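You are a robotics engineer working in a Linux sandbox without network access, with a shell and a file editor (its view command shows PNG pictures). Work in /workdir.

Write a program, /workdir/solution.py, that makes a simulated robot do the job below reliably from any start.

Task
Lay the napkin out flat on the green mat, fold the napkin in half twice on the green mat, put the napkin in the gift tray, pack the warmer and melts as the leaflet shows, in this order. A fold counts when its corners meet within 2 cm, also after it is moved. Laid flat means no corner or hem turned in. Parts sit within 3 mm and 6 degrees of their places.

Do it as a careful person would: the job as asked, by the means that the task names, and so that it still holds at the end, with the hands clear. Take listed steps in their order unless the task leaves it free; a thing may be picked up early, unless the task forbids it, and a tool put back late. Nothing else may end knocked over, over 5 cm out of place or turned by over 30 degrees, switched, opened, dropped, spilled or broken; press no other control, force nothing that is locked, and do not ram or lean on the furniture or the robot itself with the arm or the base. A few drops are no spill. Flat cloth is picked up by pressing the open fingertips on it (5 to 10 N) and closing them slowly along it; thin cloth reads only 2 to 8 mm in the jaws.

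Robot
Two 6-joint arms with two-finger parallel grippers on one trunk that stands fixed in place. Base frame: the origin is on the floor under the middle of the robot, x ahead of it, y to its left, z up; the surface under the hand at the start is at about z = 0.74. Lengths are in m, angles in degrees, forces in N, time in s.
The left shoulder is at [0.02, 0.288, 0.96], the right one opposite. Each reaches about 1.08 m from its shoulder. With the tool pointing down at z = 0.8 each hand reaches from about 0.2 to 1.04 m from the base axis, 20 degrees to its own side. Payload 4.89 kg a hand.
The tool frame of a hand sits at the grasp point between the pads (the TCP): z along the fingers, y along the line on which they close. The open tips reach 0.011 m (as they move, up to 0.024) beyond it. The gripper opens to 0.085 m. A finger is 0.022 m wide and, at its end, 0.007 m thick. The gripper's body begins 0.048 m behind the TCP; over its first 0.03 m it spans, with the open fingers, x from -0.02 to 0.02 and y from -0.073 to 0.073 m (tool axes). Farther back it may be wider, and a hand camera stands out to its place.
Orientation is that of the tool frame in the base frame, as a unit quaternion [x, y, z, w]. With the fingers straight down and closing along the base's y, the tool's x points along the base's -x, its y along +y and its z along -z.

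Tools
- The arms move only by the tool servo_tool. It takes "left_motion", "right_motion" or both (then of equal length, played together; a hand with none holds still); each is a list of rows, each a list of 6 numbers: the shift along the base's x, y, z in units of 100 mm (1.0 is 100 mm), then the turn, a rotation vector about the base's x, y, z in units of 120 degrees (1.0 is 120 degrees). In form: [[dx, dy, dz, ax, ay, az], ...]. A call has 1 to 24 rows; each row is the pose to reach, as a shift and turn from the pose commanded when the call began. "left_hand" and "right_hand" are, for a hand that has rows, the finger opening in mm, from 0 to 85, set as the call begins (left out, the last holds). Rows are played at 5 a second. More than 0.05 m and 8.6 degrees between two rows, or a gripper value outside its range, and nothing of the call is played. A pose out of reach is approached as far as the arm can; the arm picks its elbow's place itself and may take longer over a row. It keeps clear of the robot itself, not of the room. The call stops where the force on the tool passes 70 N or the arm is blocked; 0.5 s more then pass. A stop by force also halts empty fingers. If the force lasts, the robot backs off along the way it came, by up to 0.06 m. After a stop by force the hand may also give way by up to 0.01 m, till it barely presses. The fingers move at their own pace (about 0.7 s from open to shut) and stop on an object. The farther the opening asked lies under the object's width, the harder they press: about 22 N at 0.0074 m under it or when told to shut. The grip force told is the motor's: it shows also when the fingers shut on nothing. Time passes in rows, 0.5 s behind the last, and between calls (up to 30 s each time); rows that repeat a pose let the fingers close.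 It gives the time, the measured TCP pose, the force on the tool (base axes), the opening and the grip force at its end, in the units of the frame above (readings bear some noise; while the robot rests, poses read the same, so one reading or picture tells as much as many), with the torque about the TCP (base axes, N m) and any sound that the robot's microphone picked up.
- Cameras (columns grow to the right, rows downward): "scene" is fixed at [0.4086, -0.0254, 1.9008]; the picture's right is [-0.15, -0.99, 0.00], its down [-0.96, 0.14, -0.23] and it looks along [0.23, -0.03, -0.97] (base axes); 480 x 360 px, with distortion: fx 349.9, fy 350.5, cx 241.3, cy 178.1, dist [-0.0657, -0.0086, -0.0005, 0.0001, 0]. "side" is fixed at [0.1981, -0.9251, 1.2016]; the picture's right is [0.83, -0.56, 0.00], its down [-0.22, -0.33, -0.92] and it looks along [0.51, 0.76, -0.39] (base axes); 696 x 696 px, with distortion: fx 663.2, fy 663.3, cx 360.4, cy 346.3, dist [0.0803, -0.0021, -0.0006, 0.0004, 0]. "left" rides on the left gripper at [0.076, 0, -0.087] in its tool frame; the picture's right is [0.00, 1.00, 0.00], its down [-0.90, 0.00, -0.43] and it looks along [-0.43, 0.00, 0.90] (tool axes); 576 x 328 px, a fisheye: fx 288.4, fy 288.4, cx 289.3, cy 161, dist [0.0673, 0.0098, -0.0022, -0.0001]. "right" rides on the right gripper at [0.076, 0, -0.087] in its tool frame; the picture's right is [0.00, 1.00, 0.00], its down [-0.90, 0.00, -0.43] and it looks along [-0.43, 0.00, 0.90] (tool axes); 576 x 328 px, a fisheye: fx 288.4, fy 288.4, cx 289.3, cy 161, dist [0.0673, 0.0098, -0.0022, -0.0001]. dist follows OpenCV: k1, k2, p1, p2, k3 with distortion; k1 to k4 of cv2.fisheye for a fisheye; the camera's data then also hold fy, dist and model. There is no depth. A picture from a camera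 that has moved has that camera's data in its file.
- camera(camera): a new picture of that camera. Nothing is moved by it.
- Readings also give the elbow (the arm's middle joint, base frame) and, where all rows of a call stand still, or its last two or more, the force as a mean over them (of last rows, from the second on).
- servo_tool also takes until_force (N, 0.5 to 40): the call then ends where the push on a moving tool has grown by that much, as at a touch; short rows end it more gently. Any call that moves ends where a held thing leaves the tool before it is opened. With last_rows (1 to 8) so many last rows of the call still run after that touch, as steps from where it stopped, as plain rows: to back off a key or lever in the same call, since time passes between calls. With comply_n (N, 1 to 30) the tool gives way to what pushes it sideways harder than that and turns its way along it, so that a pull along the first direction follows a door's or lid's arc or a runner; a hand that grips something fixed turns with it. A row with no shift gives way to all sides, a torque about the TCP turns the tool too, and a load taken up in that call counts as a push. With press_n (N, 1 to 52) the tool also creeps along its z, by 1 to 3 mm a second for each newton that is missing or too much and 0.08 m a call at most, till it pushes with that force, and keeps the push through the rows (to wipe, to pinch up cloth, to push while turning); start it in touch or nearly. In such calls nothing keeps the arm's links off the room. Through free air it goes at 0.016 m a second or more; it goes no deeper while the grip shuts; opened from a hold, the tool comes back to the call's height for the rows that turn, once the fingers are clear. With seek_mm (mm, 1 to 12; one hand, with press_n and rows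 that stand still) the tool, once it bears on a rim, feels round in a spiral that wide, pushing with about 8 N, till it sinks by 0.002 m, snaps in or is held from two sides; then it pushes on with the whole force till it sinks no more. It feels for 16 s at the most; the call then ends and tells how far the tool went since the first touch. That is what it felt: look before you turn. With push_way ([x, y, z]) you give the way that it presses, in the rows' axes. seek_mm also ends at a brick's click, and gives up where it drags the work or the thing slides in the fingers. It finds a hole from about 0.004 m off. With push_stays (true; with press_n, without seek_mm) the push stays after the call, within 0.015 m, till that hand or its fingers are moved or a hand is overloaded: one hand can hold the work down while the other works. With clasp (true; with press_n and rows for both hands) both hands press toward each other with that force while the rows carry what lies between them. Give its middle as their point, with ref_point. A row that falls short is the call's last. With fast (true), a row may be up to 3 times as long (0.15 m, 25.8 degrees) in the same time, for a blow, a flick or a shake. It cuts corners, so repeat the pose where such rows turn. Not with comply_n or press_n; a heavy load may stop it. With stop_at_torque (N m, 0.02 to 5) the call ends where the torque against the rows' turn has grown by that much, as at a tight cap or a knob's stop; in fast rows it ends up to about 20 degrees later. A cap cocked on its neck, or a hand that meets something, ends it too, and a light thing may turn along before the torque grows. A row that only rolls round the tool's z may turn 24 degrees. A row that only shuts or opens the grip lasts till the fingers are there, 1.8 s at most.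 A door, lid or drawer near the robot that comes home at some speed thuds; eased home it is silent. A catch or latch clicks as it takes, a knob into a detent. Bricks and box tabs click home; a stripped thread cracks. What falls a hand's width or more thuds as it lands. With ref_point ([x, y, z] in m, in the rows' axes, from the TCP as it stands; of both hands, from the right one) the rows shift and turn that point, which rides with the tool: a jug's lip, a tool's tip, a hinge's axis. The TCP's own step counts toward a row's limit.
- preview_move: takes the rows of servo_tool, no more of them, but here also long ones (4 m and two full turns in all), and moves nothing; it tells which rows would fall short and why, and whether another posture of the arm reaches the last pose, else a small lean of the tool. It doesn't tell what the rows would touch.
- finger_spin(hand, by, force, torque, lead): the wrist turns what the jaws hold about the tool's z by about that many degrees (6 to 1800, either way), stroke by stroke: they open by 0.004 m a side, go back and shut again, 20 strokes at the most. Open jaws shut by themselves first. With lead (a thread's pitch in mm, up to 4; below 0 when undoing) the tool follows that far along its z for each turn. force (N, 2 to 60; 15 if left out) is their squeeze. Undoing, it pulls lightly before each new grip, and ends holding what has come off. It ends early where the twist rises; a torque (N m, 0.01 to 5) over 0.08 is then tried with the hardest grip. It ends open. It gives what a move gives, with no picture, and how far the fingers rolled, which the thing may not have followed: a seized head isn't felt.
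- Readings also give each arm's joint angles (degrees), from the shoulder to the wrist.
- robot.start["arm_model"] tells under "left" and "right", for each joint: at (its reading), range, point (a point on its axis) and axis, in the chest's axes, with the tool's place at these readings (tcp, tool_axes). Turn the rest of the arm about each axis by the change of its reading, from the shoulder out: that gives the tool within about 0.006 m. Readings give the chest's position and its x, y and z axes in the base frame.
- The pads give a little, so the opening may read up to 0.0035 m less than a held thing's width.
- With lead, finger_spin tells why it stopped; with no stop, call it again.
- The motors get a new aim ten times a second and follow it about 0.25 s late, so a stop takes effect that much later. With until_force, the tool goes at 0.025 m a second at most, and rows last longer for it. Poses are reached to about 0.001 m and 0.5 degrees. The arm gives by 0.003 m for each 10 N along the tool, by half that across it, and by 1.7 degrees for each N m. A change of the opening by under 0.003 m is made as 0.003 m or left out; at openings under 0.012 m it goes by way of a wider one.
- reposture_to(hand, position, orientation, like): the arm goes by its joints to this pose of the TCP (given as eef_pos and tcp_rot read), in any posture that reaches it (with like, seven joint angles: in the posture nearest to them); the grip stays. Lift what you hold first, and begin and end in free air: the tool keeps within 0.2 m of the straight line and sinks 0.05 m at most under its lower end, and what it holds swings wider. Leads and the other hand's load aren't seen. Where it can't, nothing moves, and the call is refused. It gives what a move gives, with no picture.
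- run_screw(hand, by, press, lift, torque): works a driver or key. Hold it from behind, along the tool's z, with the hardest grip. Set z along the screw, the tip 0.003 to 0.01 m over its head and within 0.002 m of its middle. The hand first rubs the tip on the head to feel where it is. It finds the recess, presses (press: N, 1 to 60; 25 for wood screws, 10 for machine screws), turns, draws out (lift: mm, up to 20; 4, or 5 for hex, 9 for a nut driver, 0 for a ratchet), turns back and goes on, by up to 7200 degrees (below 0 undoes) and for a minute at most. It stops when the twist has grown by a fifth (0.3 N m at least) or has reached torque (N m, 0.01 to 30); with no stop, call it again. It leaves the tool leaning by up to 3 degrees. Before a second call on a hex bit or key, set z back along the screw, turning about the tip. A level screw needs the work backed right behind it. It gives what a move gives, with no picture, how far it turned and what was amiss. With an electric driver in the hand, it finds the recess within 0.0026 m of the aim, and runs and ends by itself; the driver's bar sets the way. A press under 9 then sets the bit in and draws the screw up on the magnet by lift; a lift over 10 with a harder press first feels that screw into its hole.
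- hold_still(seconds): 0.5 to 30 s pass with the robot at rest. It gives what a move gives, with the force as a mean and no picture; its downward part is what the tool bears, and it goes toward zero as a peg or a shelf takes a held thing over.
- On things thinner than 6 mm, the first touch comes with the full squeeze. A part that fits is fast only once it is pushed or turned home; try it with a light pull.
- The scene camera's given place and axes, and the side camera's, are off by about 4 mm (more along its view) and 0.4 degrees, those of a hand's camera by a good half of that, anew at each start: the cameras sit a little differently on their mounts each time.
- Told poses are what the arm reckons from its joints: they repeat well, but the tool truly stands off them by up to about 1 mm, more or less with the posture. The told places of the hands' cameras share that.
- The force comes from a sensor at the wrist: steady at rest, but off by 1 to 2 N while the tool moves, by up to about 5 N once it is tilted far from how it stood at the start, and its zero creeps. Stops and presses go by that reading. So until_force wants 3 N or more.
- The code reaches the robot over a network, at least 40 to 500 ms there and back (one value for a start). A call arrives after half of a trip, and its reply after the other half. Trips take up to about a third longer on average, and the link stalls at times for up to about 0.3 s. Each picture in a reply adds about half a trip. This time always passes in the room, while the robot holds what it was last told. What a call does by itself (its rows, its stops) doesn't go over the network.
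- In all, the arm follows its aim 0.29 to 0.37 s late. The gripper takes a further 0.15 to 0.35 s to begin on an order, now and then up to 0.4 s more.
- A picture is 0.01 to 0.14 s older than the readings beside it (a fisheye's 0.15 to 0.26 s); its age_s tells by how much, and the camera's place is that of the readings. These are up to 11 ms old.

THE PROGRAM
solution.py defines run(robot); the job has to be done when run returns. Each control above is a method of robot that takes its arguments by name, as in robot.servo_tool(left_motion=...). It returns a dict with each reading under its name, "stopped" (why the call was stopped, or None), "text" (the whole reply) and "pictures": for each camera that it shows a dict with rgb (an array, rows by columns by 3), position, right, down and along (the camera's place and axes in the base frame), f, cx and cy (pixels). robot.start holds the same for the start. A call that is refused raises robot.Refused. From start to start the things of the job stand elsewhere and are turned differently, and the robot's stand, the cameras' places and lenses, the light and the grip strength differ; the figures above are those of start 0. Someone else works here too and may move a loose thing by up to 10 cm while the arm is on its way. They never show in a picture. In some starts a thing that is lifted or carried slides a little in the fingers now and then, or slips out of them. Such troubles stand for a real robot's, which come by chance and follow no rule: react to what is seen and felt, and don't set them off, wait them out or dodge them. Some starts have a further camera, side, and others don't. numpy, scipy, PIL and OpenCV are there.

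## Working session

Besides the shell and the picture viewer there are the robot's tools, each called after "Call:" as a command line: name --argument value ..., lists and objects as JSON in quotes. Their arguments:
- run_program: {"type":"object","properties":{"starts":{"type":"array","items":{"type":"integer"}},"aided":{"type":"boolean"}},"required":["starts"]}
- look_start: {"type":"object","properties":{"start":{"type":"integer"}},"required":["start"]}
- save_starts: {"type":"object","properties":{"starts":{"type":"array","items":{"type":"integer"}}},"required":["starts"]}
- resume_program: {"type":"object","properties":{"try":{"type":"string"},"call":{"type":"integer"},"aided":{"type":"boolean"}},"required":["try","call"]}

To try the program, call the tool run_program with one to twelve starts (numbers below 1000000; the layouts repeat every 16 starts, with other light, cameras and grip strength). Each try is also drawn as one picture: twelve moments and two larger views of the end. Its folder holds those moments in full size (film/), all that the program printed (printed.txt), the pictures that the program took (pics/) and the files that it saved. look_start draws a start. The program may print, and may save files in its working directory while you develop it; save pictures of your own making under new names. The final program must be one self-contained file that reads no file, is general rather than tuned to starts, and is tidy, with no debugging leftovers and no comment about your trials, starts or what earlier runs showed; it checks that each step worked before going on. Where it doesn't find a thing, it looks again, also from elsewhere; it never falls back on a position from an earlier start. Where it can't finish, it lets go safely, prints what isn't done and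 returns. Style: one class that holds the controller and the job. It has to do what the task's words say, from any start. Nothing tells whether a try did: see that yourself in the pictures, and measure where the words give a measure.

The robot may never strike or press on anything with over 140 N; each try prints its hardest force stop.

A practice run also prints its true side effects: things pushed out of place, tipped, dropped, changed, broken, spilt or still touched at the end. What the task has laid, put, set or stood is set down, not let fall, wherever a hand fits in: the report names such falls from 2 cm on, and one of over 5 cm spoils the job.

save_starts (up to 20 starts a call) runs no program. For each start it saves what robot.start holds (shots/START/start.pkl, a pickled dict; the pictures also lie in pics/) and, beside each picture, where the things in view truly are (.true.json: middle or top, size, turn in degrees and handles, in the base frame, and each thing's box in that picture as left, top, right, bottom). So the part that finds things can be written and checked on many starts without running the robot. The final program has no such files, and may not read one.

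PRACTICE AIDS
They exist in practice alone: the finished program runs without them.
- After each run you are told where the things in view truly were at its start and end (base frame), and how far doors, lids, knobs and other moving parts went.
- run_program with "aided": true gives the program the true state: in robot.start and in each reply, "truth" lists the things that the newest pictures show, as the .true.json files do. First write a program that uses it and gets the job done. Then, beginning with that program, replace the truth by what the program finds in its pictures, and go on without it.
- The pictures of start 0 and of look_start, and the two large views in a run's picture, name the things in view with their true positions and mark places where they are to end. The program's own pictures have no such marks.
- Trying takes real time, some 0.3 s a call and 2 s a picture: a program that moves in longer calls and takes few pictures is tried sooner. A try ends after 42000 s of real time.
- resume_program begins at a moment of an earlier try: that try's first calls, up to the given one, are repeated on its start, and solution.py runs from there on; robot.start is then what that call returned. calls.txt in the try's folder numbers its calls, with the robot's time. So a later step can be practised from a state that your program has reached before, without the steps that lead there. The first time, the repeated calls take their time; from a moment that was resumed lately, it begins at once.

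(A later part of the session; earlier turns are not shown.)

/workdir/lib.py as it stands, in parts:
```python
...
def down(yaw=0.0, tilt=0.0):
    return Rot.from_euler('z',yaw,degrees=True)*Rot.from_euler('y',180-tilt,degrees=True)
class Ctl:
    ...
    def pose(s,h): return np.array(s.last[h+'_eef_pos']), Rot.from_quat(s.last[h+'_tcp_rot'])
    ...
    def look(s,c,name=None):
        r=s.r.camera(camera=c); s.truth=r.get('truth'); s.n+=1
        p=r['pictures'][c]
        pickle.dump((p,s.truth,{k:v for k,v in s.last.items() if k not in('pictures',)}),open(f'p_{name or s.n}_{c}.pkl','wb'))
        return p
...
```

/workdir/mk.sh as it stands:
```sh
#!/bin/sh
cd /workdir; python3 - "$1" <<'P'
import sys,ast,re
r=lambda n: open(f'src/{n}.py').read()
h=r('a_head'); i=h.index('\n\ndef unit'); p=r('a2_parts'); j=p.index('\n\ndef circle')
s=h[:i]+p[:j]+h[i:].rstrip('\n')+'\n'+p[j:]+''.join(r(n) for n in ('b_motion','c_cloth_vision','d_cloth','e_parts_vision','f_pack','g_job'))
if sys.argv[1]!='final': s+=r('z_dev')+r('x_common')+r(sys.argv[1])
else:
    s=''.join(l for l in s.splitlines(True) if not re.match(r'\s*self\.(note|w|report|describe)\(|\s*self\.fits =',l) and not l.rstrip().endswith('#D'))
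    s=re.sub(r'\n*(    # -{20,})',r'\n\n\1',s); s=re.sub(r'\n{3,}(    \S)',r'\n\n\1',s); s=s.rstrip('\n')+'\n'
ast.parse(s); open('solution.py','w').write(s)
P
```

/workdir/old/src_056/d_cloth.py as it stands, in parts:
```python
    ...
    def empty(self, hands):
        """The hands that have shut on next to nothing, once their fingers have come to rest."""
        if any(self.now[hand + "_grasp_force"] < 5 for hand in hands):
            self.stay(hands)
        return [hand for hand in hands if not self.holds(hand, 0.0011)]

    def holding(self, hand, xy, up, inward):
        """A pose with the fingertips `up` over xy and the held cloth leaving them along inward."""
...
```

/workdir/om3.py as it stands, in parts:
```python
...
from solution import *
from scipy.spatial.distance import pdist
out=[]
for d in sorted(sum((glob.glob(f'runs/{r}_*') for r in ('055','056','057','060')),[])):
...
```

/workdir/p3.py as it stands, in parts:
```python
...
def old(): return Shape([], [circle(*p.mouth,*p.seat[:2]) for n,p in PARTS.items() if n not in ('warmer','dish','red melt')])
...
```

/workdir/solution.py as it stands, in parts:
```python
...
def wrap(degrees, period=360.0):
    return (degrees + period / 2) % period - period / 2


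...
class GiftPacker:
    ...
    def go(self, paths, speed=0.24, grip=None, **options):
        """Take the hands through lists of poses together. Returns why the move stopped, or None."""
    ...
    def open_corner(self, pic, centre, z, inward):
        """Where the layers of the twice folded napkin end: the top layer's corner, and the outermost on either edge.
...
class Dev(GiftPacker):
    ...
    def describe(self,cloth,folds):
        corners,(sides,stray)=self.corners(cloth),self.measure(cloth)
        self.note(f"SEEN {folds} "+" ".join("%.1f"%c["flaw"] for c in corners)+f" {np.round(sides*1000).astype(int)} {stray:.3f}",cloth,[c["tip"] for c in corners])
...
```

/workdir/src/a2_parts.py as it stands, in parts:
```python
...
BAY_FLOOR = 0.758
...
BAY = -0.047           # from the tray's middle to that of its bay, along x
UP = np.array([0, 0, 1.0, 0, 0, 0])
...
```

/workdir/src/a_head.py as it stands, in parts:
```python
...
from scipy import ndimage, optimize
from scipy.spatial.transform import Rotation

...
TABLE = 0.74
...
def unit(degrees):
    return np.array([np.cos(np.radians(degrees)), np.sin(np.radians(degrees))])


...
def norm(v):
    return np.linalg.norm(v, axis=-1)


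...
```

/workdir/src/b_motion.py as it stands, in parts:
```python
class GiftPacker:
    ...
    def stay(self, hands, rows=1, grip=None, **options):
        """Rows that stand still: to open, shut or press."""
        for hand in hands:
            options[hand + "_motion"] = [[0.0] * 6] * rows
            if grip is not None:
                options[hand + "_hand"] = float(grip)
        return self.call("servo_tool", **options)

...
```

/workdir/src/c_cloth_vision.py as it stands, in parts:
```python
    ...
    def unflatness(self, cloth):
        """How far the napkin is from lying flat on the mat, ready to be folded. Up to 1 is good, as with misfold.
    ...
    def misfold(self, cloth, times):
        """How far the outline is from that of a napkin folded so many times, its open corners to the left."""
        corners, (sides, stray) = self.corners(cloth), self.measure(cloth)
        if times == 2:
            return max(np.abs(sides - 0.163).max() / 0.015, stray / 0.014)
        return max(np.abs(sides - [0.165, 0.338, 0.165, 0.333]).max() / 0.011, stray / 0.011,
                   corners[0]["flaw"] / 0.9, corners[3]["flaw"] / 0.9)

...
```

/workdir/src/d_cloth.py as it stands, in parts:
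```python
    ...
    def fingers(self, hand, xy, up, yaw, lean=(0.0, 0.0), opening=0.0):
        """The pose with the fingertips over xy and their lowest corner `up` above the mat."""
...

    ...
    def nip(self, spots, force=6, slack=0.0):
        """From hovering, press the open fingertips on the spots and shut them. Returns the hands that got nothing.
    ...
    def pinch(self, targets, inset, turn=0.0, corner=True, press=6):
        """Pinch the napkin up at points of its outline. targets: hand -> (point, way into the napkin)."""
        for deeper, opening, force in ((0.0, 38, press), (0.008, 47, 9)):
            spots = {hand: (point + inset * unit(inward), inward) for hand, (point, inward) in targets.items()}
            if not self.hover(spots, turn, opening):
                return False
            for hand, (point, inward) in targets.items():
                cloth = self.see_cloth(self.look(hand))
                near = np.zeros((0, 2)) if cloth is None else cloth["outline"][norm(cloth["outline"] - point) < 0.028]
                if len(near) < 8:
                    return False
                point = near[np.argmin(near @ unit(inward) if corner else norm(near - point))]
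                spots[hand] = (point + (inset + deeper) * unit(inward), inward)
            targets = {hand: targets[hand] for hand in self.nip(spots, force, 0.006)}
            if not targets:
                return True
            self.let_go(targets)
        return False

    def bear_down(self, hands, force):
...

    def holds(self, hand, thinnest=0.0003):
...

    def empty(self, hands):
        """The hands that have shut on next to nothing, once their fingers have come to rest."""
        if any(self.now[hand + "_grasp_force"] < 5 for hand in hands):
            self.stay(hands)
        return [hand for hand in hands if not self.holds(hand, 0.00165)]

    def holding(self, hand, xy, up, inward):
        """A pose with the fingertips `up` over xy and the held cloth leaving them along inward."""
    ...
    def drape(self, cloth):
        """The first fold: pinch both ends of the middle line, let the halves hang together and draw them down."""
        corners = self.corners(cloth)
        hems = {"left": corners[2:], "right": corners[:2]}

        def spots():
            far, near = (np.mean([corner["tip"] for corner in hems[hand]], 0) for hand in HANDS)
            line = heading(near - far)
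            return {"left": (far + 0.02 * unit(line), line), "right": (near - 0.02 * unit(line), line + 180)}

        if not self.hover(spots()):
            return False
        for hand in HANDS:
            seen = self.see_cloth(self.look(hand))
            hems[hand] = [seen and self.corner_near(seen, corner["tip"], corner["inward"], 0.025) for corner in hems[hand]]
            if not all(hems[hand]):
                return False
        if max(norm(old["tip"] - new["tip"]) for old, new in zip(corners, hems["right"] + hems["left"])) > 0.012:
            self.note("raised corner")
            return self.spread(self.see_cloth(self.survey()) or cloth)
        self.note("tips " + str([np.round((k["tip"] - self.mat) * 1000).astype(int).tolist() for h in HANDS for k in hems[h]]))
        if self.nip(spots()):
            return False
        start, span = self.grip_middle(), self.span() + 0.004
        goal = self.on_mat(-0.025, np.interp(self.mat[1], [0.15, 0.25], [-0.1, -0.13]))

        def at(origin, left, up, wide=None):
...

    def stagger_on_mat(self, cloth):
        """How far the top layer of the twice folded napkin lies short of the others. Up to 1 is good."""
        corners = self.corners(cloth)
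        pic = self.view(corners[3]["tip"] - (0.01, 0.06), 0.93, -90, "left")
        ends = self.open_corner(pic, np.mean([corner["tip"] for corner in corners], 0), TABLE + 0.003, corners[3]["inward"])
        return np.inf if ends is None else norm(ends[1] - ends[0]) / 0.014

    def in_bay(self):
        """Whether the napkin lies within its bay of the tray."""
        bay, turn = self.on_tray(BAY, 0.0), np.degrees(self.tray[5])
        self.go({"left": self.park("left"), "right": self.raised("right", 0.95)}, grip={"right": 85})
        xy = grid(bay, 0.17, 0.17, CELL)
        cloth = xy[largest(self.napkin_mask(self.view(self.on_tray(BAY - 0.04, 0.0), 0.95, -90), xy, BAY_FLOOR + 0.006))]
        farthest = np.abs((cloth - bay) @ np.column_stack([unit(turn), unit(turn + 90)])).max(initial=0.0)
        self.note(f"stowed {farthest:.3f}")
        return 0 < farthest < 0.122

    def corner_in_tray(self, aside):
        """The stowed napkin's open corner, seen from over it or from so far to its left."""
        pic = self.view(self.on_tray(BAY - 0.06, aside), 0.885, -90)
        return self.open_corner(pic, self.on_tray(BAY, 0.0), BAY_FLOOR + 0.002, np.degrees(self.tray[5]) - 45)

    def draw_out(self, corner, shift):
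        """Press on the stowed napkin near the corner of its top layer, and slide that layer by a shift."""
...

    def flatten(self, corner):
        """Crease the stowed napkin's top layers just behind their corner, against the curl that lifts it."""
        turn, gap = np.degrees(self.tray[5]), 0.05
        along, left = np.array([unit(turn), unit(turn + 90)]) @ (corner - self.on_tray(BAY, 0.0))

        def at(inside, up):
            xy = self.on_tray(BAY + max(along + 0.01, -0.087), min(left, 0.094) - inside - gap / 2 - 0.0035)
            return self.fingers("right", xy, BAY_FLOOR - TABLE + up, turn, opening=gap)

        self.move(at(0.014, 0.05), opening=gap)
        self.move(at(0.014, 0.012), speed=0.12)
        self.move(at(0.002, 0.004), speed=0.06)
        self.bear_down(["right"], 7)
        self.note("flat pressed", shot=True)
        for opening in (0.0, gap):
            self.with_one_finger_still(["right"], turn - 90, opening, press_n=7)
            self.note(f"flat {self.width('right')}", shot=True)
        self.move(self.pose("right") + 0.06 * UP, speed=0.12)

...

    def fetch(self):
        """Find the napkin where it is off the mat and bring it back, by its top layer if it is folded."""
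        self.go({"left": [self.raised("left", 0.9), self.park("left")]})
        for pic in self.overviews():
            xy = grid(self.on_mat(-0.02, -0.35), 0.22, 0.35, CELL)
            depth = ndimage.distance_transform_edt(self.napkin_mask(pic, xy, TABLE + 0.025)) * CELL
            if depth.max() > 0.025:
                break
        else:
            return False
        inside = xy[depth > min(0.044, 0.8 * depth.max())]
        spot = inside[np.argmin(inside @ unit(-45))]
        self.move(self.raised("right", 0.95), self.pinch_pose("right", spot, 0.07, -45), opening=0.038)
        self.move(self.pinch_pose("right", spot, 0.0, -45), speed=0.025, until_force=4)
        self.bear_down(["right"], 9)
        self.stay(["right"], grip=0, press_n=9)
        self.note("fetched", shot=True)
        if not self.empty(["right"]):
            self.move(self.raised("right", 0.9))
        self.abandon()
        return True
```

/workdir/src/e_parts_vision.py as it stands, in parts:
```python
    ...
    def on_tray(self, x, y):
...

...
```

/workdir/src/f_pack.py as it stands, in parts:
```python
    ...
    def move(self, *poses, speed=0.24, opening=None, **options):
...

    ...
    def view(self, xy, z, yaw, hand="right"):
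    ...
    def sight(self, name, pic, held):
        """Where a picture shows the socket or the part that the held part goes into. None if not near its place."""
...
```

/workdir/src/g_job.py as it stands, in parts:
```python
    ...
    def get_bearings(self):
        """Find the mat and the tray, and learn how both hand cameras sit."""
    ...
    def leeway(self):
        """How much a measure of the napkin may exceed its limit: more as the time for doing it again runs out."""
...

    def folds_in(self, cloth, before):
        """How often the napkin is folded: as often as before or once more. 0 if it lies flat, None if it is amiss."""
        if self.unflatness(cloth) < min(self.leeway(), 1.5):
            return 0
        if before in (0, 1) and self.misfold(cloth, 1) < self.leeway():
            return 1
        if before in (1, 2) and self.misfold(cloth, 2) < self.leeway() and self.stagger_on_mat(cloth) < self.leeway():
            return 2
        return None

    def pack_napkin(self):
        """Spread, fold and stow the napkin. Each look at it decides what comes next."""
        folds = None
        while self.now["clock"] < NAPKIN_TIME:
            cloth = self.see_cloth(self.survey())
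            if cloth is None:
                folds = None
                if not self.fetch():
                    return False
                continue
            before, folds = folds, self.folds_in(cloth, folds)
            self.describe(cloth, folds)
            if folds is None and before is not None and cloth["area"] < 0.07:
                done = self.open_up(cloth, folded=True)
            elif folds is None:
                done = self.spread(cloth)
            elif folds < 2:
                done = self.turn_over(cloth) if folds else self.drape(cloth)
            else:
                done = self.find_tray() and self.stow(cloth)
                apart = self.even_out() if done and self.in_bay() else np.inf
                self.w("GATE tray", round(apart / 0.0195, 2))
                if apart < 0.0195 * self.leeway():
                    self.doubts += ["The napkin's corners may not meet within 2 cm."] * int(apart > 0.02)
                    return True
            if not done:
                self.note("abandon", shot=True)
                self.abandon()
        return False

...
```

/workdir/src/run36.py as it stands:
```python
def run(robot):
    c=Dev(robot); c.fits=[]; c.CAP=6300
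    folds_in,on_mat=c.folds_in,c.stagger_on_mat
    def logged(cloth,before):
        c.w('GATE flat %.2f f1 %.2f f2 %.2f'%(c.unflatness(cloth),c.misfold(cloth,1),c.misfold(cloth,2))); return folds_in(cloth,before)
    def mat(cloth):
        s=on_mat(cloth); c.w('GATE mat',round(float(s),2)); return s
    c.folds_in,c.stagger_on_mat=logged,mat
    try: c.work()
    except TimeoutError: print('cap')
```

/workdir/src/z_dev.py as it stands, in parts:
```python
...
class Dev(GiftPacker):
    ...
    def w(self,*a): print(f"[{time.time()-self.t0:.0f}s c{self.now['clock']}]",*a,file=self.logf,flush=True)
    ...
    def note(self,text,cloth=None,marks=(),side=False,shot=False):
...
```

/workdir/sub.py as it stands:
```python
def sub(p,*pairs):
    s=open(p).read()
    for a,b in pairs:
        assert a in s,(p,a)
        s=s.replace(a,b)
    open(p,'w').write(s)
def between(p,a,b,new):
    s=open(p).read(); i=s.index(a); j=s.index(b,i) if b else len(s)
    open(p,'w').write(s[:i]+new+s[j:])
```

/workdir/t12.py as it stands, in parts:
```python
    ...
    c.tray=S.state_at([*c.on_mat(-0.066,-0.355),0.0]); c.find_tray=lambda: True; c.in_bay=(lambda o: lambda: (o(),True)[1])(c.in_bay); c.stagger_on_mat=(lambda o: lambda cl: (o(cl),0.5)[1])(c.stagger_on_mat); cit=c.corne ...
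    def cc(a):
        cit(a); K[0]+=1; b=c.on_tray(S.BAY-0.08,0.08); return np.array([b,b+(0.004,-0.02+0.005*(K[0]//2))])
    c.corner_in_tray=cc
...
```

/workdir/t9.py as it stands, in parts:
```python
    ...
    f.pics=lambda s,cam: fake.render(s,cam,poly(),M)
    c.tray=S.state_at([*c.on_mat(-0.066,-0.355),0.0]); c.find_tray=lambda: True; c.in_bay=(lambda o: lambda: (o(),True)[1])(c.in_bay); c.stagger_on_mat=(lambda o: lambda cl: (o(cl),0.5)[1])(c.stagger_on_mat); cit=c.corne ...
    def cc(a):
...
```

```bash
cd /workdir; python3 - <<'E'
from sub import sub,between
sub('src/a_head.py',('from scipy.spatial.transform','from scipy.spatial.distance import pdist\nfrom scipy.spatial.transform'))
sub('src/d_cloth.py',
('not self.holds(hand, 0.00165)]\n\n    def holding','not self.holds(hand, 0.0011)]\n\n    def holding'),
('''            targets = {hand: targets[hand] for hand in self.nip(spots, force, 0.006)}
''','''            self.nip(spots, force, 0.006)
            targets = {hand: target for hand, target in targets.items() if not self.holds(hand, 0.00165)}
'''),
('''        """The first fold: pinch both ends of the middle line, let the halves hang together and draw them down."""
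''','''        """The first fold: pinch both ends of the middle line, let the halves hang together and draw them down.

        A corner that stands up shifts between two views. Then the napkin is laid again, above all
        if it is the far right one, which would end up tucked under and out of sight.
        """
'''),
('''        if max(norm(old["tip"] - new["tip"]) for old, new in zip(corners, hems["right"] + hems["left"])) > 0.012:
''','''        shifts = np.array([old["tip"] - new["tip"] for old, new in zip(corners, hems["right"] + hems["left"])])
        if max(norm(shifts).max() / 0.012, shifts[2, 1] / 0.0052) > self.leeway():
'''),
('''        """How far the top layer of the twice folded napkin lies short of the others. Up to 1 is good."""''',
 '''        """How far the corners of the twice folded napkin seem to be apart. Up to 1 is good."""'''),
('norm(ends[1] - ends[0]) / 0.014','pdist(ends).max() / 0.015'),
('''    def corner_in_tray(self, aside):
        """The stowed napkin's open corner, seen from over it or from so far to its left."""
        pic = self.view(self.on_tray(BAY - 0.06, aside), 0.885, -90)
''','''    def corner_in_tray(self):
        """The stowed napkin's open corner, seen from right over it."""
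        pic = self.view(self.on_tray(BAY - 0.06, 0.0), 0.885, -90)
'''))
between('src/d_cloth.py','    def flatten(','    def fetch(','''    def press_down(self, corner):
        """Press one fingertip on the corner of the stowed napkin's top layer, against the curl that lifts it."""
        turn, gap = np.degrees(self.tray[5]), 0.05
        along, left = np.array([unit(turn), unit(turn + 90)]) @ (corner - self.on_tray(BAY, 0.0))

        def at(inside, up):
            xy = self.on_tray(BAY + max(along + 0.01, -0.087), min(left, 0.094) - inside - gap / 2 - 0.0035)
            return self.fingers("right", xy, BAY_FLOOR - TABLE + up, turn, opening=gap)

        self.move(at(0.014, 0.05), opening=gap)
        self.move(at(0.014, 0.012), speed=0.12)
        self.move(at(0.002, 0.004), speed=0.06)
        self.bear_down(["right"], 7)
        self.stay(["right"], 8, press_n=7)
        self.note("pressed", shot=True)
        self.move(self.pose("right") + 0.06 * UP, speed=0.12)

    def even_out(self):
        """Draw the stowed napkin's top layer out to the others. Returns how far its corners then seem to be apart."""
        outward = np.array([unit(np.degrees(self.tray[5]) + more) for more in (90, 180)])
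        first = None
        for slides_left in range(3, -1, -1):
            ends = self.corner_in_tray()
            if ends is None:
                return np.inf
            reach = (ends @ outward.T).max(0)
            first = reach if first is None else first
            shift = np.clip(first - outward @ ends[0] - 0.005, 0.0, 0.016)
            self.note(f"even {pdist(ends).max() * 1000:.0f} shift {np.round(shift * 1000)}")
            if not slides_left or pdist(ends).max() < 0.012 or norm(shift) < 0.004 or (reach - first).max() > 0.008:
                break
            self.draw_out(ends[0], shift @ outward)
        self.press_down(ends[0])
        ends = self.corner_in_tray()
        return np.inf if ends is None else pdist(ends).max()

''')
sub('src/g_job.py',('round(apart / 0.0195, 2)','round(apart / 0.016, 2)'),('apart < 0.0195 * self.leeway()','apart < 0.016 * self.leeway()'),('int(apart > 0.02)','int(apart > 0.018)'))
E
cat > src/run41.py <<'E'
def run(robot):
    c=Dev(robot); c.fits=[]; c.CAP=3300; c.leeway=lambda: 1.0
    folds_in,on_mat,even=c.folds_in,c.stagger_on_mat,c.even_out
    def logged(cloth,before):
        c.w('GATE flat %.2f f1 %.2f f2 %.2f'%(c.unflatness(cloth),c.misfold(cloth,1),c.misfold(cloth,2))); return folds_in(cloth,before)
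    def mat(cloth):
        s=on_mat(cloth); c.w('GATE mat',round(float(s),2)); return s
    def trial():
        a=even(); c.w('GATE tray',round(a/0.016,2))
        c.view(c.on_tray(BAY-0.06,0.07),0.885,-90); c.note('slanted')
        c.stay(['right'],24); c.look('right'); c.note('later')
        return np.inf
    c.folds_in,c.stagger_on_mat,c.even_out=logged,mat,trial
    try: c.get_bearings() and c.pack_napkin()
    except TimeoutError: print('cap')
E
python3 - <<'E'
from sub import sub
for f in ('t9.py','t12.py'):
    sub(f,('def cc(a):\n        cit(a); K[0]+=1; b=c.on_tray(S.BAY-0.08,0.08); return np.array([b,b+(0.004,-0.02+0.005*(K[0]//2))])','def cc():\n        cit(); K[0]+=1; b=c.on_tray(S.BAY-0.08,0.08); return np.array([b+(0.004,-0.027+0.008*K[0]),b,b+(0.001,0.001)])'))
E
./mk.sh run36; python3 t9.py 0 | tail -22; tail -32 /tmp/f/log.txt | cut -c1-170; grep -n "self.empty\|self.nip" src/*.py | grep -v "^src/run"
```

```text
[1s c33.6] N7 lifted area 0.0245 
[1s c35.7] N8 ends [[142.0, 50.0], [143.5, -112.0], [143.3, 50.2], [143.7, -111.8]]  
[1s c37.0] N9 ends [[143.3, 50.2], [143.7, -111.8], [143.4, 50.1], [143.6, -111.9]]  
[1s c38.7] N10 down  
[1s c39.6] N11 opened  
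[1s c43.9] N12 brushed  
[1s c49.5] N13 brushed  
[2s c57.2] N14 stagger [0. 0.] flap 0  
[2s c57.2] N15 SEEN 2 0.1 0.2 0.1 0.1 [162 162 162 161] 0.003 area 0.0268 
[2s c60.5] N16 ends [[-18.5, 50.0], [-18.5, -112.0], [-18.5, 50.0], [-18.5, -112.0]]  
[2s c68.0] N17 swept 0.002 0.002  
[2s c72.3] N18 swung 0.002 0.002  
[2s c72.3] N19 tail 0.183 end -0.047 area 0.0011 
[2s c75.0] N20 over  
[2s c77.5] N21 landed  
[2s c79.3] N22 unpleated  
[2s c94.2] N23 stowed 0.000  
[2s c96.2] N24 even 20 shift [15.  0.]  
[2s c106.3] N25 even 12 shift [7. 0.]  
[2s c116.2] N26 even 5 shift [0. 0.]  
[2s c125.5] N27 pressed  
True
[2s c96.2] N24 even 20 shift [15.  0.]  TRUE open 0.21 top 0.819 [[-73, -59, 2], [-24, -151, 1], [-29, -122, 4], [66, 73, 14]]
[2s c98.1]    servo_tool {'right_motion': 6, 'right_hand': 30.0}  |r [0.492, -0.184, 0.832][-125.0, -0.0, -0.0] F[0, 0, 0] w0.03 g0
[2s c99.4]    servo_tool {'right_motion': 3}  |r [0.492, -0.184, 0.786][-125.0, -0.0, -0.0] F[0, 0, 0] w0.03 g0
[2s c100.7]    servo_tool {'press_n': 9, 'right_motion': 3}  |r [0.492, -0.184, 0.786][-125.0, -0.0, -0.0] F[0, 0, 9] w0.03 g0
[2s c101.8]    servo_tool {'press_n': 9, 'right_motion': 2}  |r [0.492, -0.169, 0.786][-125.0, -0.0, -0.0] F[0, 0, 9] w0.03 g0
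[2s c103.3]    servo_tool {'right_motion': 4}  |r [0.492, -0.169, 0.836][-125.0, -0.0, -0.0] F[0, 0, 0] w0.03 g0
[2s c105.4]    servo_tool {'right_motion': 7}  |r [0.475, -0.207, 0.885][-90.0, 0.0, -0.0] F[0, 0, 0] w0.03 g0
[2s c106.3]    servo_tool {'right_motion': 1}  |r [0.475, -0.207, 0.885][-90.0, 0.0, -0.0] F[0, 0, 0] w0.03 g0
[2s c106.3]    look right 39
[2s c106.3] N25 even 12 shift [7. 0.]  TRUE open 0.21 top 0.819 [[-73, -59, 2], [-24, -151, 1], [-29, -122, 4], [66, 73, 14]]
[2s c108.2]    servo_tool {'right_motion': 6, 'right_hand': 30.0}  |r [0.492, -0.176, 0.832][-125.0, -0.0, -0.0] F[0, 0, 0] w0.03 g0
[2s c109.5]    servo_tool {'right_motion': 3}  |r [0.492, -0.176, 0.786][-125.0, -0.0, -0.0] F[0, 0, 0] w0.03 g0
[2s c110.8]    servo_tool {'press_n': 9, 'right_motion': 3}  |r [0.492, -0.176, 0.786][-125.0, -0.0, -0.0] F[0, 0, 9] w0.03 g0
[2s c111.7]    servo_tool {'press_n': 9, 'right_motion': 1}  |r [0.492, -0.169, 0.786][-125.0, -0.0, -0.0] F[0, 0, 9] w0.03 g0
[2s c113.2]    servo_tool {'right_motion': 4}  |r [0.492, -0.169, 0.836][-125.0, -0.0, -0.0] F[0, 0, 0] w0.03 g0
[2s c115.3]    servo_tool {'right_motion': 7}  |r [0.475, -0.207, 0.885][-90.0, 0.0, -0.0] F[0, 0, 0] w0.03 g0
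[2s c116.2]    servo_tool {'right_motion': 1}  |r [0.475, -0.207, 0.885][-90.0, 0.0, -0.0] F[0, 0, 0] w0.03 g0
[2s c116.2]    look right 40
[2s c116.2] N26 even 5 shift [0. 0.]  TRUE open 0.21 top 0.819 [[-73, -59, 2], [-24, -151, 1], [-29, -122, 4], [66, 73, 14]]
[2s c119.5]    servo_tool {'right_motion': 13, 'right_hand': 50.0}  |r [0.469, -0.1725, 0.8294][-0.0, 0.0, 0.0] F[0, 0, 0] w0.05 g0
[2s c120.8]    servo_tool {'right_motion': 3}  |r [0.469, -0.1725, 0.7914][0.0, 0.0, 0.0] F[0, 0, 0] w0.05 g0
[2s c121.9]    servo_tool {'right_motion': 2}  |r [0.469, -0.1605, 0.7834][-0.0, 0.0, 0.0] F[0, 0, 0] w0.05 g0
[2s c123.2]    servo_tool {'press_n': 7, 'right_motion': 3}  |r [0.469, -0.1605, 0.7834][-0.0, 0.0, 0.0] F[0, 0, 7] w0.05 g0
[2s c125.5]    servo_tool {'press_n': 7, 'right_motion': 8}  |r [0.469, -0.1605, 0.7834][-0.0, 0.0, 0.0] F[0, 0, 7] w0.05 g0
[2s c125.5]    look left 41
[2s c125.5]    look right 42
[2s c125.5] N27 pressed  TRUE open 0.21 top 0.819 [[-73, -59, 2], [-24, -151, 1], [-29, -122, 4], [66, 73, 14]]
[2s c127.0]    servo_tool {'right_motion': 4}  |r [0.469, -0.1605, 0.8434][-0.0, 0.0, 0.0] F[0, 0, 0] w0.05 g0
[2s c130.5]    servo_tool {'right_motion': 14}  |r [0.475, -0.207, 0.885][-90.0, 0.0, -0.0] F[0, 0, 0] w0.05 g0
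[2s c131.4]    servo_tool {'right_motion': 1}  |r [0.475, -0.207, 0.885][-90.0, 0.0, -0.0] F[0, 0, 0] w0.05 g0
[2s c131.4]    look right 43
[2s c131.4] GATE tray 0.4
src/d_cloth.py:70:        return self.empty(spots)
src/d_cloth.py:85:            self.nip(spots, force, 0.006)
src/d_cloth.py:339:        if self.nip(spots()):
src/d_cloth.py:414:        empty = self.empty(HANDS)
src/d_cloth.py:588:        if not self.empty(["right"]):
```

```bash
cd /workdir; ./mk.sh final; cat > lint.py <<'E'
import ast,re,builtins
s=open('solution.py').read(); t=ast.parse(s)
for f in ast.walk(t):
    if isinstance(f,ast.FunctionDef):
        st={n.id for n in ast.walk(f) if isinstance(n,ast.Name) and isinstance(n.ctx,ast.Store)}|{a.arg for a in f.args.args}
        ld={n.id for n in ast.walk(f) if isinstance(n,ast.Name) and isinstance(n.ctx,ast.Load)}
        if st-ld-{'_','self'}: print('unused in',f.name,st-ld)
        if len(re.findall(r'\b'+f.name+r'\b',s))<2: print('never called',f.name)
for n in t.body:
    if isinstance(n,ast.Assign):
        for x in n.targets:
            if len(re.findall(r'\b'+x.id+r'\b',s))<2: print('unused const',x.id)
    if isinstance(n,(ast.Import,ast.ImportFrom)):
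        for a in n.names:
            if len(re.findall(r'\b'+(a.asname or a.name)+r'\b',s))<2: print('unused import',a.name)
defs={f.name for f in ast.walk(t) if isinstance(f,ast.FunctionDef)}|set(re.findall(r'self\.(\w+) = ',s))
print('undefined attrs',set(re.findall(r'self\.(\w+)',s))-defs)
L=s.splitlines(); print(len(L),'lines; >120:',sum(len(l)>120 for l in L),'max',max(map(len,L)))
for i,l in enumerate(L,1):
    if len(l)>124: print(i,len(l),l.strip()[:90])
print([l for l in L if re.search(r'truth|print\(|open\(|#(?! -)',l)])
E
python3 lint.py
```

```text
undefined attrs {'profile'}
1622 lines; >120: 24 max 134
562 126 mask = cv2.morphologyEx(cv2.morphologyEx(np.uint8(dyed | stripes), cv2.MORPH_CLOSE, disc(8
816 132 return fill + 0.1 * self.awkward("left", point, inward) + 0.3 * sum(norm(point - old) < 0.
1108 125 above, upon = (self.fingers("right", spot, BAY_FLOOR - TABLE + up, turn - 125, opening=0.0
1309 125 pics = [self.view(self.on_tray(x, y), z, yaw, hand) for x, y, z, yaw in (stands if first e
1388 126 self.move(pose + max(self.pose("right")[2] - pose[2], above) * UP, pose + above * UP, open
1427 127 pose = self.roomiest([self.gripping(part, state, yaw, -first * unit(way), 0.007) for yaw, 
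1430 134 goals = [self.gripping(part, [*xy, BOARD + part.half + 0.005], pose[3], plans[pose[3]][1] 
1439 125 cv2.fillConvexPoly(pic["free"], cv2.convexHull(Shape.pixels(pic, 1.08 * body(part).solid, 
1457 129 origin = self.roomiest([self.gripping(part, level, yaw) for yaw in range(-100, 101, 10)], 
1458 125 pose = self.roomiest([self.gripping(part, seat, yaw) for yaw in range(-100, 101, 5)], 2 * 
1482 128 pics = [self.view(seat[:2], max(seat[2] + part.half + 0.07, 0.875 * ("dish" in self.packed
1485 127 if share < 0.45 or self.spot(name, pics[0], seat[:2], (0.015, 0.015), seat[2]) is None and
1498 127 pose = self.roomiest([self.placed(state[:2], top, yaw, (0, 0), finger_reach(opening)) for 
['WRIST_TURN = 173.0     # how far a hand turns either way from the plane of its arm', 'ARM_ROOM = 0.245       # how near a hand may come to the axis of its arm', 'TIP = 0.023            # how far nearly shut fingertips reach beyond the TCP', 'INSET = 0.027          # how far from its tip a corner is pinched', 'PATIENCE = 2000.0      # the clock time up to which a fold that is not neat is done again', 'NAPKIN_TIME = 2600.0   # the clock time after which the napkin is given up', 'CELL = 0.0015          # metres per pixel in top views of the mat', 'FINE = 0.0005          # the same in close views of the folded napkin', 'HEM_HELD = 0.033       # how far short of the far hem the fingers land in the second fold', 'FOLD_HELD = 0.062      # how much of the last fold is in the jaws on the way to the tray', "BLOCK = 0.772          # the top of the tray's socket block", "BAY = -0.047           # from the tray's middle to that of its bay, along x", "# profile and rims: circles (radius, height); hue and vivid: see likeness; seat: from the tray's middle;", "# mouth: the circle (radius, z) that the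 part goes into; hold: the fingertips' height on the part.", '            print("The robot refused a move:", refusal)', '        print("Not done: " + ", ".join(steps) if steps else "The gift tray is packed.", *self.doubts, sep="\\n")']
```

```bash
cd /workdir; cat > pr.py <<'E'
import sys,re,glob,ast,numpy as np
from scipy.spatial.distance import pdist
for d in sorted(sum((glob.glob(f'runs/{r}_*') for r in sys.argv[1:]),[])):
    order=None; prev=None
    for l in open(d+'/log.txt'):
        m=re.match(r'\[\d+s c([\d.]+)\] N(\d+) (.*?) ?(area [\d.]+)? ?TRUE open (\S+) top (\S+) (\[\[.*\]\])',l)
        if 'GATE mat' in l or 'GATE tray' in l: print('      ',l.split('] ')[1].strip())
        if not m: continue
        t=m.group(3); C=np.array(ast.literal_eval(m.group(7)))
        if t.startswith('tips'):
            idx={(sx,sy):int(np.argmax(C[:,0]*sx+C[:,1]*sy)) for sx in (1,-1) for sy in (1,-1)}; order=[idx[1,-1],idx[1,1],idx[-1,1],idx[-1,-1]]
        if order is None: continue
        C=C[order]; f=lambda C:'%2.0f/%2.0f z %s'%(pdist(C).max(),pdist(C[:,:2]).max(),' '.join('%2d'%z for z in C[:,2]-(18 if C[0,1]<-200 else 0)))
        if 'pressed' in t: print(d[-3:],'tray' if C[0,1]<-200 else 'mat ',f(prev),'| pressed',f(C),'moved',''.join('(%d,%d)'%tuple(x) for x in (C-prev)[:,:2])); B=prev; show=True
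        elif prev is not None and t.startswith(('stagger','later')) and globals().get('show'):
            print('    ',t[:5],f(C),'moved',''.join('(%d,%d)'%tuple(x) for x in (C-B)[:,:2]),''.join('(%d,%d)'%tuple(x) for x in (C-C[0])[1:,:2])); show=t.startswith('stagger') and C[0,1]<-200
        if t.startswith(('flat 0','SEEN')): show=False
        prev=C
E
python3 pr.py 060 | grep -v GATE
```

```text
101 tray 25/25 z  3  1  6 14 | pressed 25/25 z  0  0  1  1 moved (0,0)(0,0)(0,1)(0,5)
102 tray 23/21 z  3  4 11 13 | pressed 24/24 z  0  1  0  1 moved (0,1)(0,0)(0,3)(1,4)
103 tray  6/ 6 z  5  7  8  8 | pressed  7/ 7 z  0  1  1  2 moved (0,1)(-1,1)(0,1)(0,1)
104 tray 14/14 z  4  4  7  8 | pressed 14/14 z  0  1  1  3 moved (1,0)(0,0)(1,1)(0,1)
106 tray 13/13 z  1  2  1  5 | pressed 14/14 z  0  1  0  1 moved (0,0)(0,-1)(0,0)(0,0)
109 tray 16/ 6 z  3  4  8 18 | pressed  6/ 6 z  0  1  1  2 moved (0,1)(0,0)(0,2)(-1,8)
109 tray 19/11 z  4  5 13 21 | pressed 11/10 z  0  1  1  6 moved (1,0)(0,0)(0,3)(0,15)
110 tray 43/43 z  6  2  9 13 | pressed 34/34 z  6  1  2  5 moved (0,-1)(0,2)(0,3)(1,8)
110 tray 20/11 z  1  4 10 20 | pressed 11/11 z  0  1  1  6 moved (1,0)(0,1)(1,3)(-2,9)
111 tray 21/17 z  2  4 11 17 | pressed 20/20 z  0  1  0  1 moved (0,0)(0,0)(0,3)(-1,4)
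112 tray 23/13 z  1  3 12 20 | pressed  9/ 9 z  0  1  2  2 moved (0,0)(0,0)(-1,3)(0,12)
```

```bash
cd /workdir; python3 - <<'E'
from sub import sub,between
between('src/d_cloth.py','    def press_down(','    def even_out(','')
between('src/d_cloth.py','    def stagger_on_mat(','    def in_bay(','''    def press_down(self, hand, corner, floor, outward):
        """Press one fingertip on the corner of the folded napkin's top layer, against the curl that lifts it."""
        gap, yaw = 0.05, wrap(outward - 90)

        def at(inside, up):
            xy = corner + 0.01 * unit(yaw) - (inside + gap / 2 + 0.0035) * unit(outward)
            return {hand: self.fingers(hand, xy, floor - TABLE + up, yaw, opening=gap)}

        self.go(at(0.014, 0.05), grip={hand: 1000 * gap})
        self.go(at(0.014, 0.012), 0.12)
        self.go(at(0.002, 0.004), 0.06)
        self.bear_down([hand], 7)
        self.stay([hand], 8, press_n=7)
        self.note("pressed", shot=True)
        self.go({hand: self.pose(hand) + 0.06 * UP}, 0.12)

    def settle_on_mat(self, cloth):
        """Press the twice folded napkin's open corner down. Returns how far its corners then seem to be apart."""
        corners = self.corners(cloth)
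        middle, inward = np.mean([corner["tip"] for corner in corners], 0), corners[3]["inward"]

        def seen():
            pic = self.view(corners[3]["tip"] - (0.01, 0.06), 0.93, -90, "left")
            return self.open_corner(pic, middle, TABLE + 0.003, inward)

        ends = seen()
        if ends is not None:
            self.press_down("left", ends[0], TABLE, inward + 135)
            ends = seen()
        return np.inf if ends is None else pdist(ends).max()

''')
sub('src/d_cloth.py',
('''        outward = np.array([unit(np.degrees(self.tray[5]) + more) for more in (90, 180)])
        first = None
''','''        bay, left = self.on_tray(BAY, 0.0), np.degrees(self.tray[5]) + 90
        outward, first = np.array([unit(left), unit(left + 90)]), None
'''),
('''        self.press_down(ends[0])
''','''        self.press_down("right", bay + np.minimum(outward @ (ends[0] - bay), (0.094, 0.097)) @ outward, BAY_FLOOR, left)
'''))
sub('src/g_job.py',(' and self.stagger_on_mat(cloth) < self.leeway():',':'),
('''            self.describe(cloth, folds)
''','''            self.describe(cloth, folds)
            if folds == 2 and self.settle_on_mat(cloth) > 0.015 * self.leeway():
                folds = None
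'''))
for f in ('src/run36.py','src/run41.py'):
    sub(f,('stagger_on_mat','settle_on_mat'),('round(float(s),2)','round(float(s)/0.015,2)'))
sub('t9.py',('stagger_on_mat','settle_on_mat'),('(o(cl),0.5)','(o(cl),0.005)'))
E
./mk.sh run36; python3 t9.py 0 | tail -16; grep -A12 "N14 SEEN" /tmp/f/log.txt | cut -c1-170;  tail -14 /tmp/f/log.txt | cut -c1-170; ./mk.sh final; python3 lint.py | head -3; ./mk.sh run41; tail -15 solution.py
```

```text
[1s c57.2] N15 stagger [0. 0.] flap 0  
[2s c64.7] N16 pressed  
[2s c68.6] N17 stagger [0. 0.] flap 0  
[2s c71.9] N18 ends [[-18.5, 50.0], [-18.5, -112.0], [-18.5, 50.0], [-18.5, -112.0]]  
[2s c79.4] N19 swept 0.002 0.002  
[2s c83.7] N20 swung 0.002 0.002  
[2s c83.7] N21 tail 0.183 end -0.047 area 0.0011 
[2s c86.4] N22 over  
[2s c88.9] N23 landed  
[2s c90.7] N24 unpleated  
[2s c105.6] N25 stowed 0.000  
[2s c107.6] N26 even 20 shift [15.  0.]  
[2s c117.7] N27 even 12 shift [7. 0.]  
[2s c127.6] N28 even 5 shift [0. 0.]  
[2s c136.9] N29 pressed  
True
[1s c53.0] N14 SEEN 2 0.1 0.2 0.1 0.1 [162 162 162 161] 0.003 area 0.0268 TRUE open 0.21 top 0.819 [[-73, -59, 2], [-24, -151, 1], [-29, -122, 4], [66, 73, 14]]
[1s c56.3]    servo_tool {'left_motion': 13, 'left_hand': 85.0}  |l [0.78, 0.138, 0.93][-90.0, -0.0, -0.0] F[0, 0, 0] w0.085 g0
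[1s c57.2]    servo_tool {'left_motion': 1}  |l [0.78, 0.138, 0.93][-90.0, -0.0, -0.0] F[0, 0, 0] w0.085 g0
[1s c57.2]    look left 24
[1s c57.2] N15 stagger [0. 0.] flap 0  TRUE open 0.21 top 0.819 [[-73, -59, 2], [-24, -151, 1], [-29, -122, 4], [66, 73, 14]]
[1s c58.7]    servo_tool {'left_motion': 4, 'left_hand': 50.0}  |l [0.7496, 0.187, 0.8114][-90.0, -0.0, -0.0] F[0, 0, 0] w0.05 g0
[1s c60.0]    servo_tool {'left_motion': 3}  |l [0.7496, 0.187, 0.7734][-90.0, -0.0, -0.0] F[0, 0, 0] w0.05 g0
[1s c61.1]    servo_tool {'left_motion': 2}  |l [0.7616, 0.187, 0.7654][-90.0, -0.0, -0.0] F[0, 0, 0] w0.05 g0
[1s c62.4]    servo_tool {'press_n': 7, 'left_motion': 3}  |l [0.7616, 0.187, 0.7654][-90.0, -0.0, -0.0] F[0, 0, 7] w0.05 g0
[1s c64.7]    servo_tool {'press_n': 7, 'left_motion': 8}  |l [0.7616, 0.187, 0.7654][-90.0, -0.0, -0.0] F[0, 0, 7] w0.05 g0
[1s c64.7]    look left 25
[2s c64.7]    look right 26
[2s c64.7] N16 pressed  TRUE open 0.21 top 0.819 [[-73, -59, 2], [-24, -151, 1], [-29, -122, 4], [66, 73, 14]]
[2s c127.6] N28 even 5 shift [0. 0.]  TRUE open 0.21 top 0.819 [[-73, -59, 2], [-24, -151, 1], [-29, -122, 4], [66, 73, 14]]
[2s c130.9]    servo_tool {'right_motion': 13, 'right_hand': 50.0}  |r [0.469, -0.1725, 0.8294][-0.0, 0.0, 0.0] F[0, 0, 0] w0.05 g0
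[2s c132.2]    servo_tool {'right_motion': 3}  |r [0.469, -0.1725, 0.7914][0.0, 0.0, 0.0] F[0, 0, 0] w0.05 g0
[2s c133.3]    servo_tool {'right_motion': 2}  |r [0.469, -0.1605, 0.7834][-0.0, 0.0, 0.0] F[0, 0, 0] w0.05 g0
[2s c134.6]    servo_tool {'press_n': 7, 'right_motion': 3}  |r [0.469, -0.1605, 0.7834][-0.0, 0.0, 0.0] F[0, 0, 7] w0.05 g0
[2s c136.9]    servo_tool {'press_n': 7, 'right_motion': 8}  |r [0.469, -0.1605, 0.7834][-0.0, 0.0, 0.0] F[0, 0, 7] w0.05 g0
[2s c136.9]    look left 44
[2s c136.9]    look right 45
[2s c136.9] N29 pressed  TRUE open 0.21 top 0.819 [[-73, -59, 2], [-24, -151, 1], [-29, -122, 4], [66, 73, 14]]
[2s c138.4]    servo_tool {'right_motion': 4}  |r [0.469, -0.1605, 0.8434][-0.0, 0.0, 0.0] F[0, 0, 0] w0.05 g0
[2s c141.9]    servo_tool {'right_motion': 14}  |r [0.475, -0.207, 0.885][-90.0, 0.0, -0.0] F[0, 0, 0] w0.05 g0
[2s c142.8]    servo_tool {'right_motion': 1}  |r [0.475, -0.207, 0.885][-90.0, 0.0, -0.0] F[0, 0, 0] w0.05 g0
[2s c142.8]    look right 46
[3s c142.8] GATE tray 0.4
undefined attrs {'profile'}
1631 lines; >120: 23 max 134
562 126 mask = cv2.morphologyEx(cv2.morphologyEx(np.uint8(dyed | stripes), cv2.MORPH_CLOSE, disc(8
def run(robot):
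    c=Dev(robot); c.fits=[]; c.CAP=3300; c.leeway=lambda: 1.0
    folds_in,on_mat,even=c.folds_in,c.settle_on_mat,c.even_out
    def logged(cloth,before):
        c.w('GATE flat %.2f f1 %.2f f2 %.2f'%(c.unflatness(cloth),c.misfold(cloth,1),c.misfold(cloth,2))); return folds_in(cloth,before)
    def mat(cloth):
        s=on_mat(cloth); c.w('GATE mat',round(float(s)/0.015,2)); return s
    def trial():
        a=even(); c.w('GATE tray',round(a/0.016,2))
        c.view(c.on_tray(BAY-0.06,0.07),0.885,-90); c.note('slanted')
        c.stay(['right'],24); c.look('right'); c.note('later')
        return np.inf
    c.folds_in,c.settle_on_mat,c.even_out=logged,mat,trial
    try: c.get_bearings() and c.pack_napkin()
    except TimeoutError: print('cap')
```

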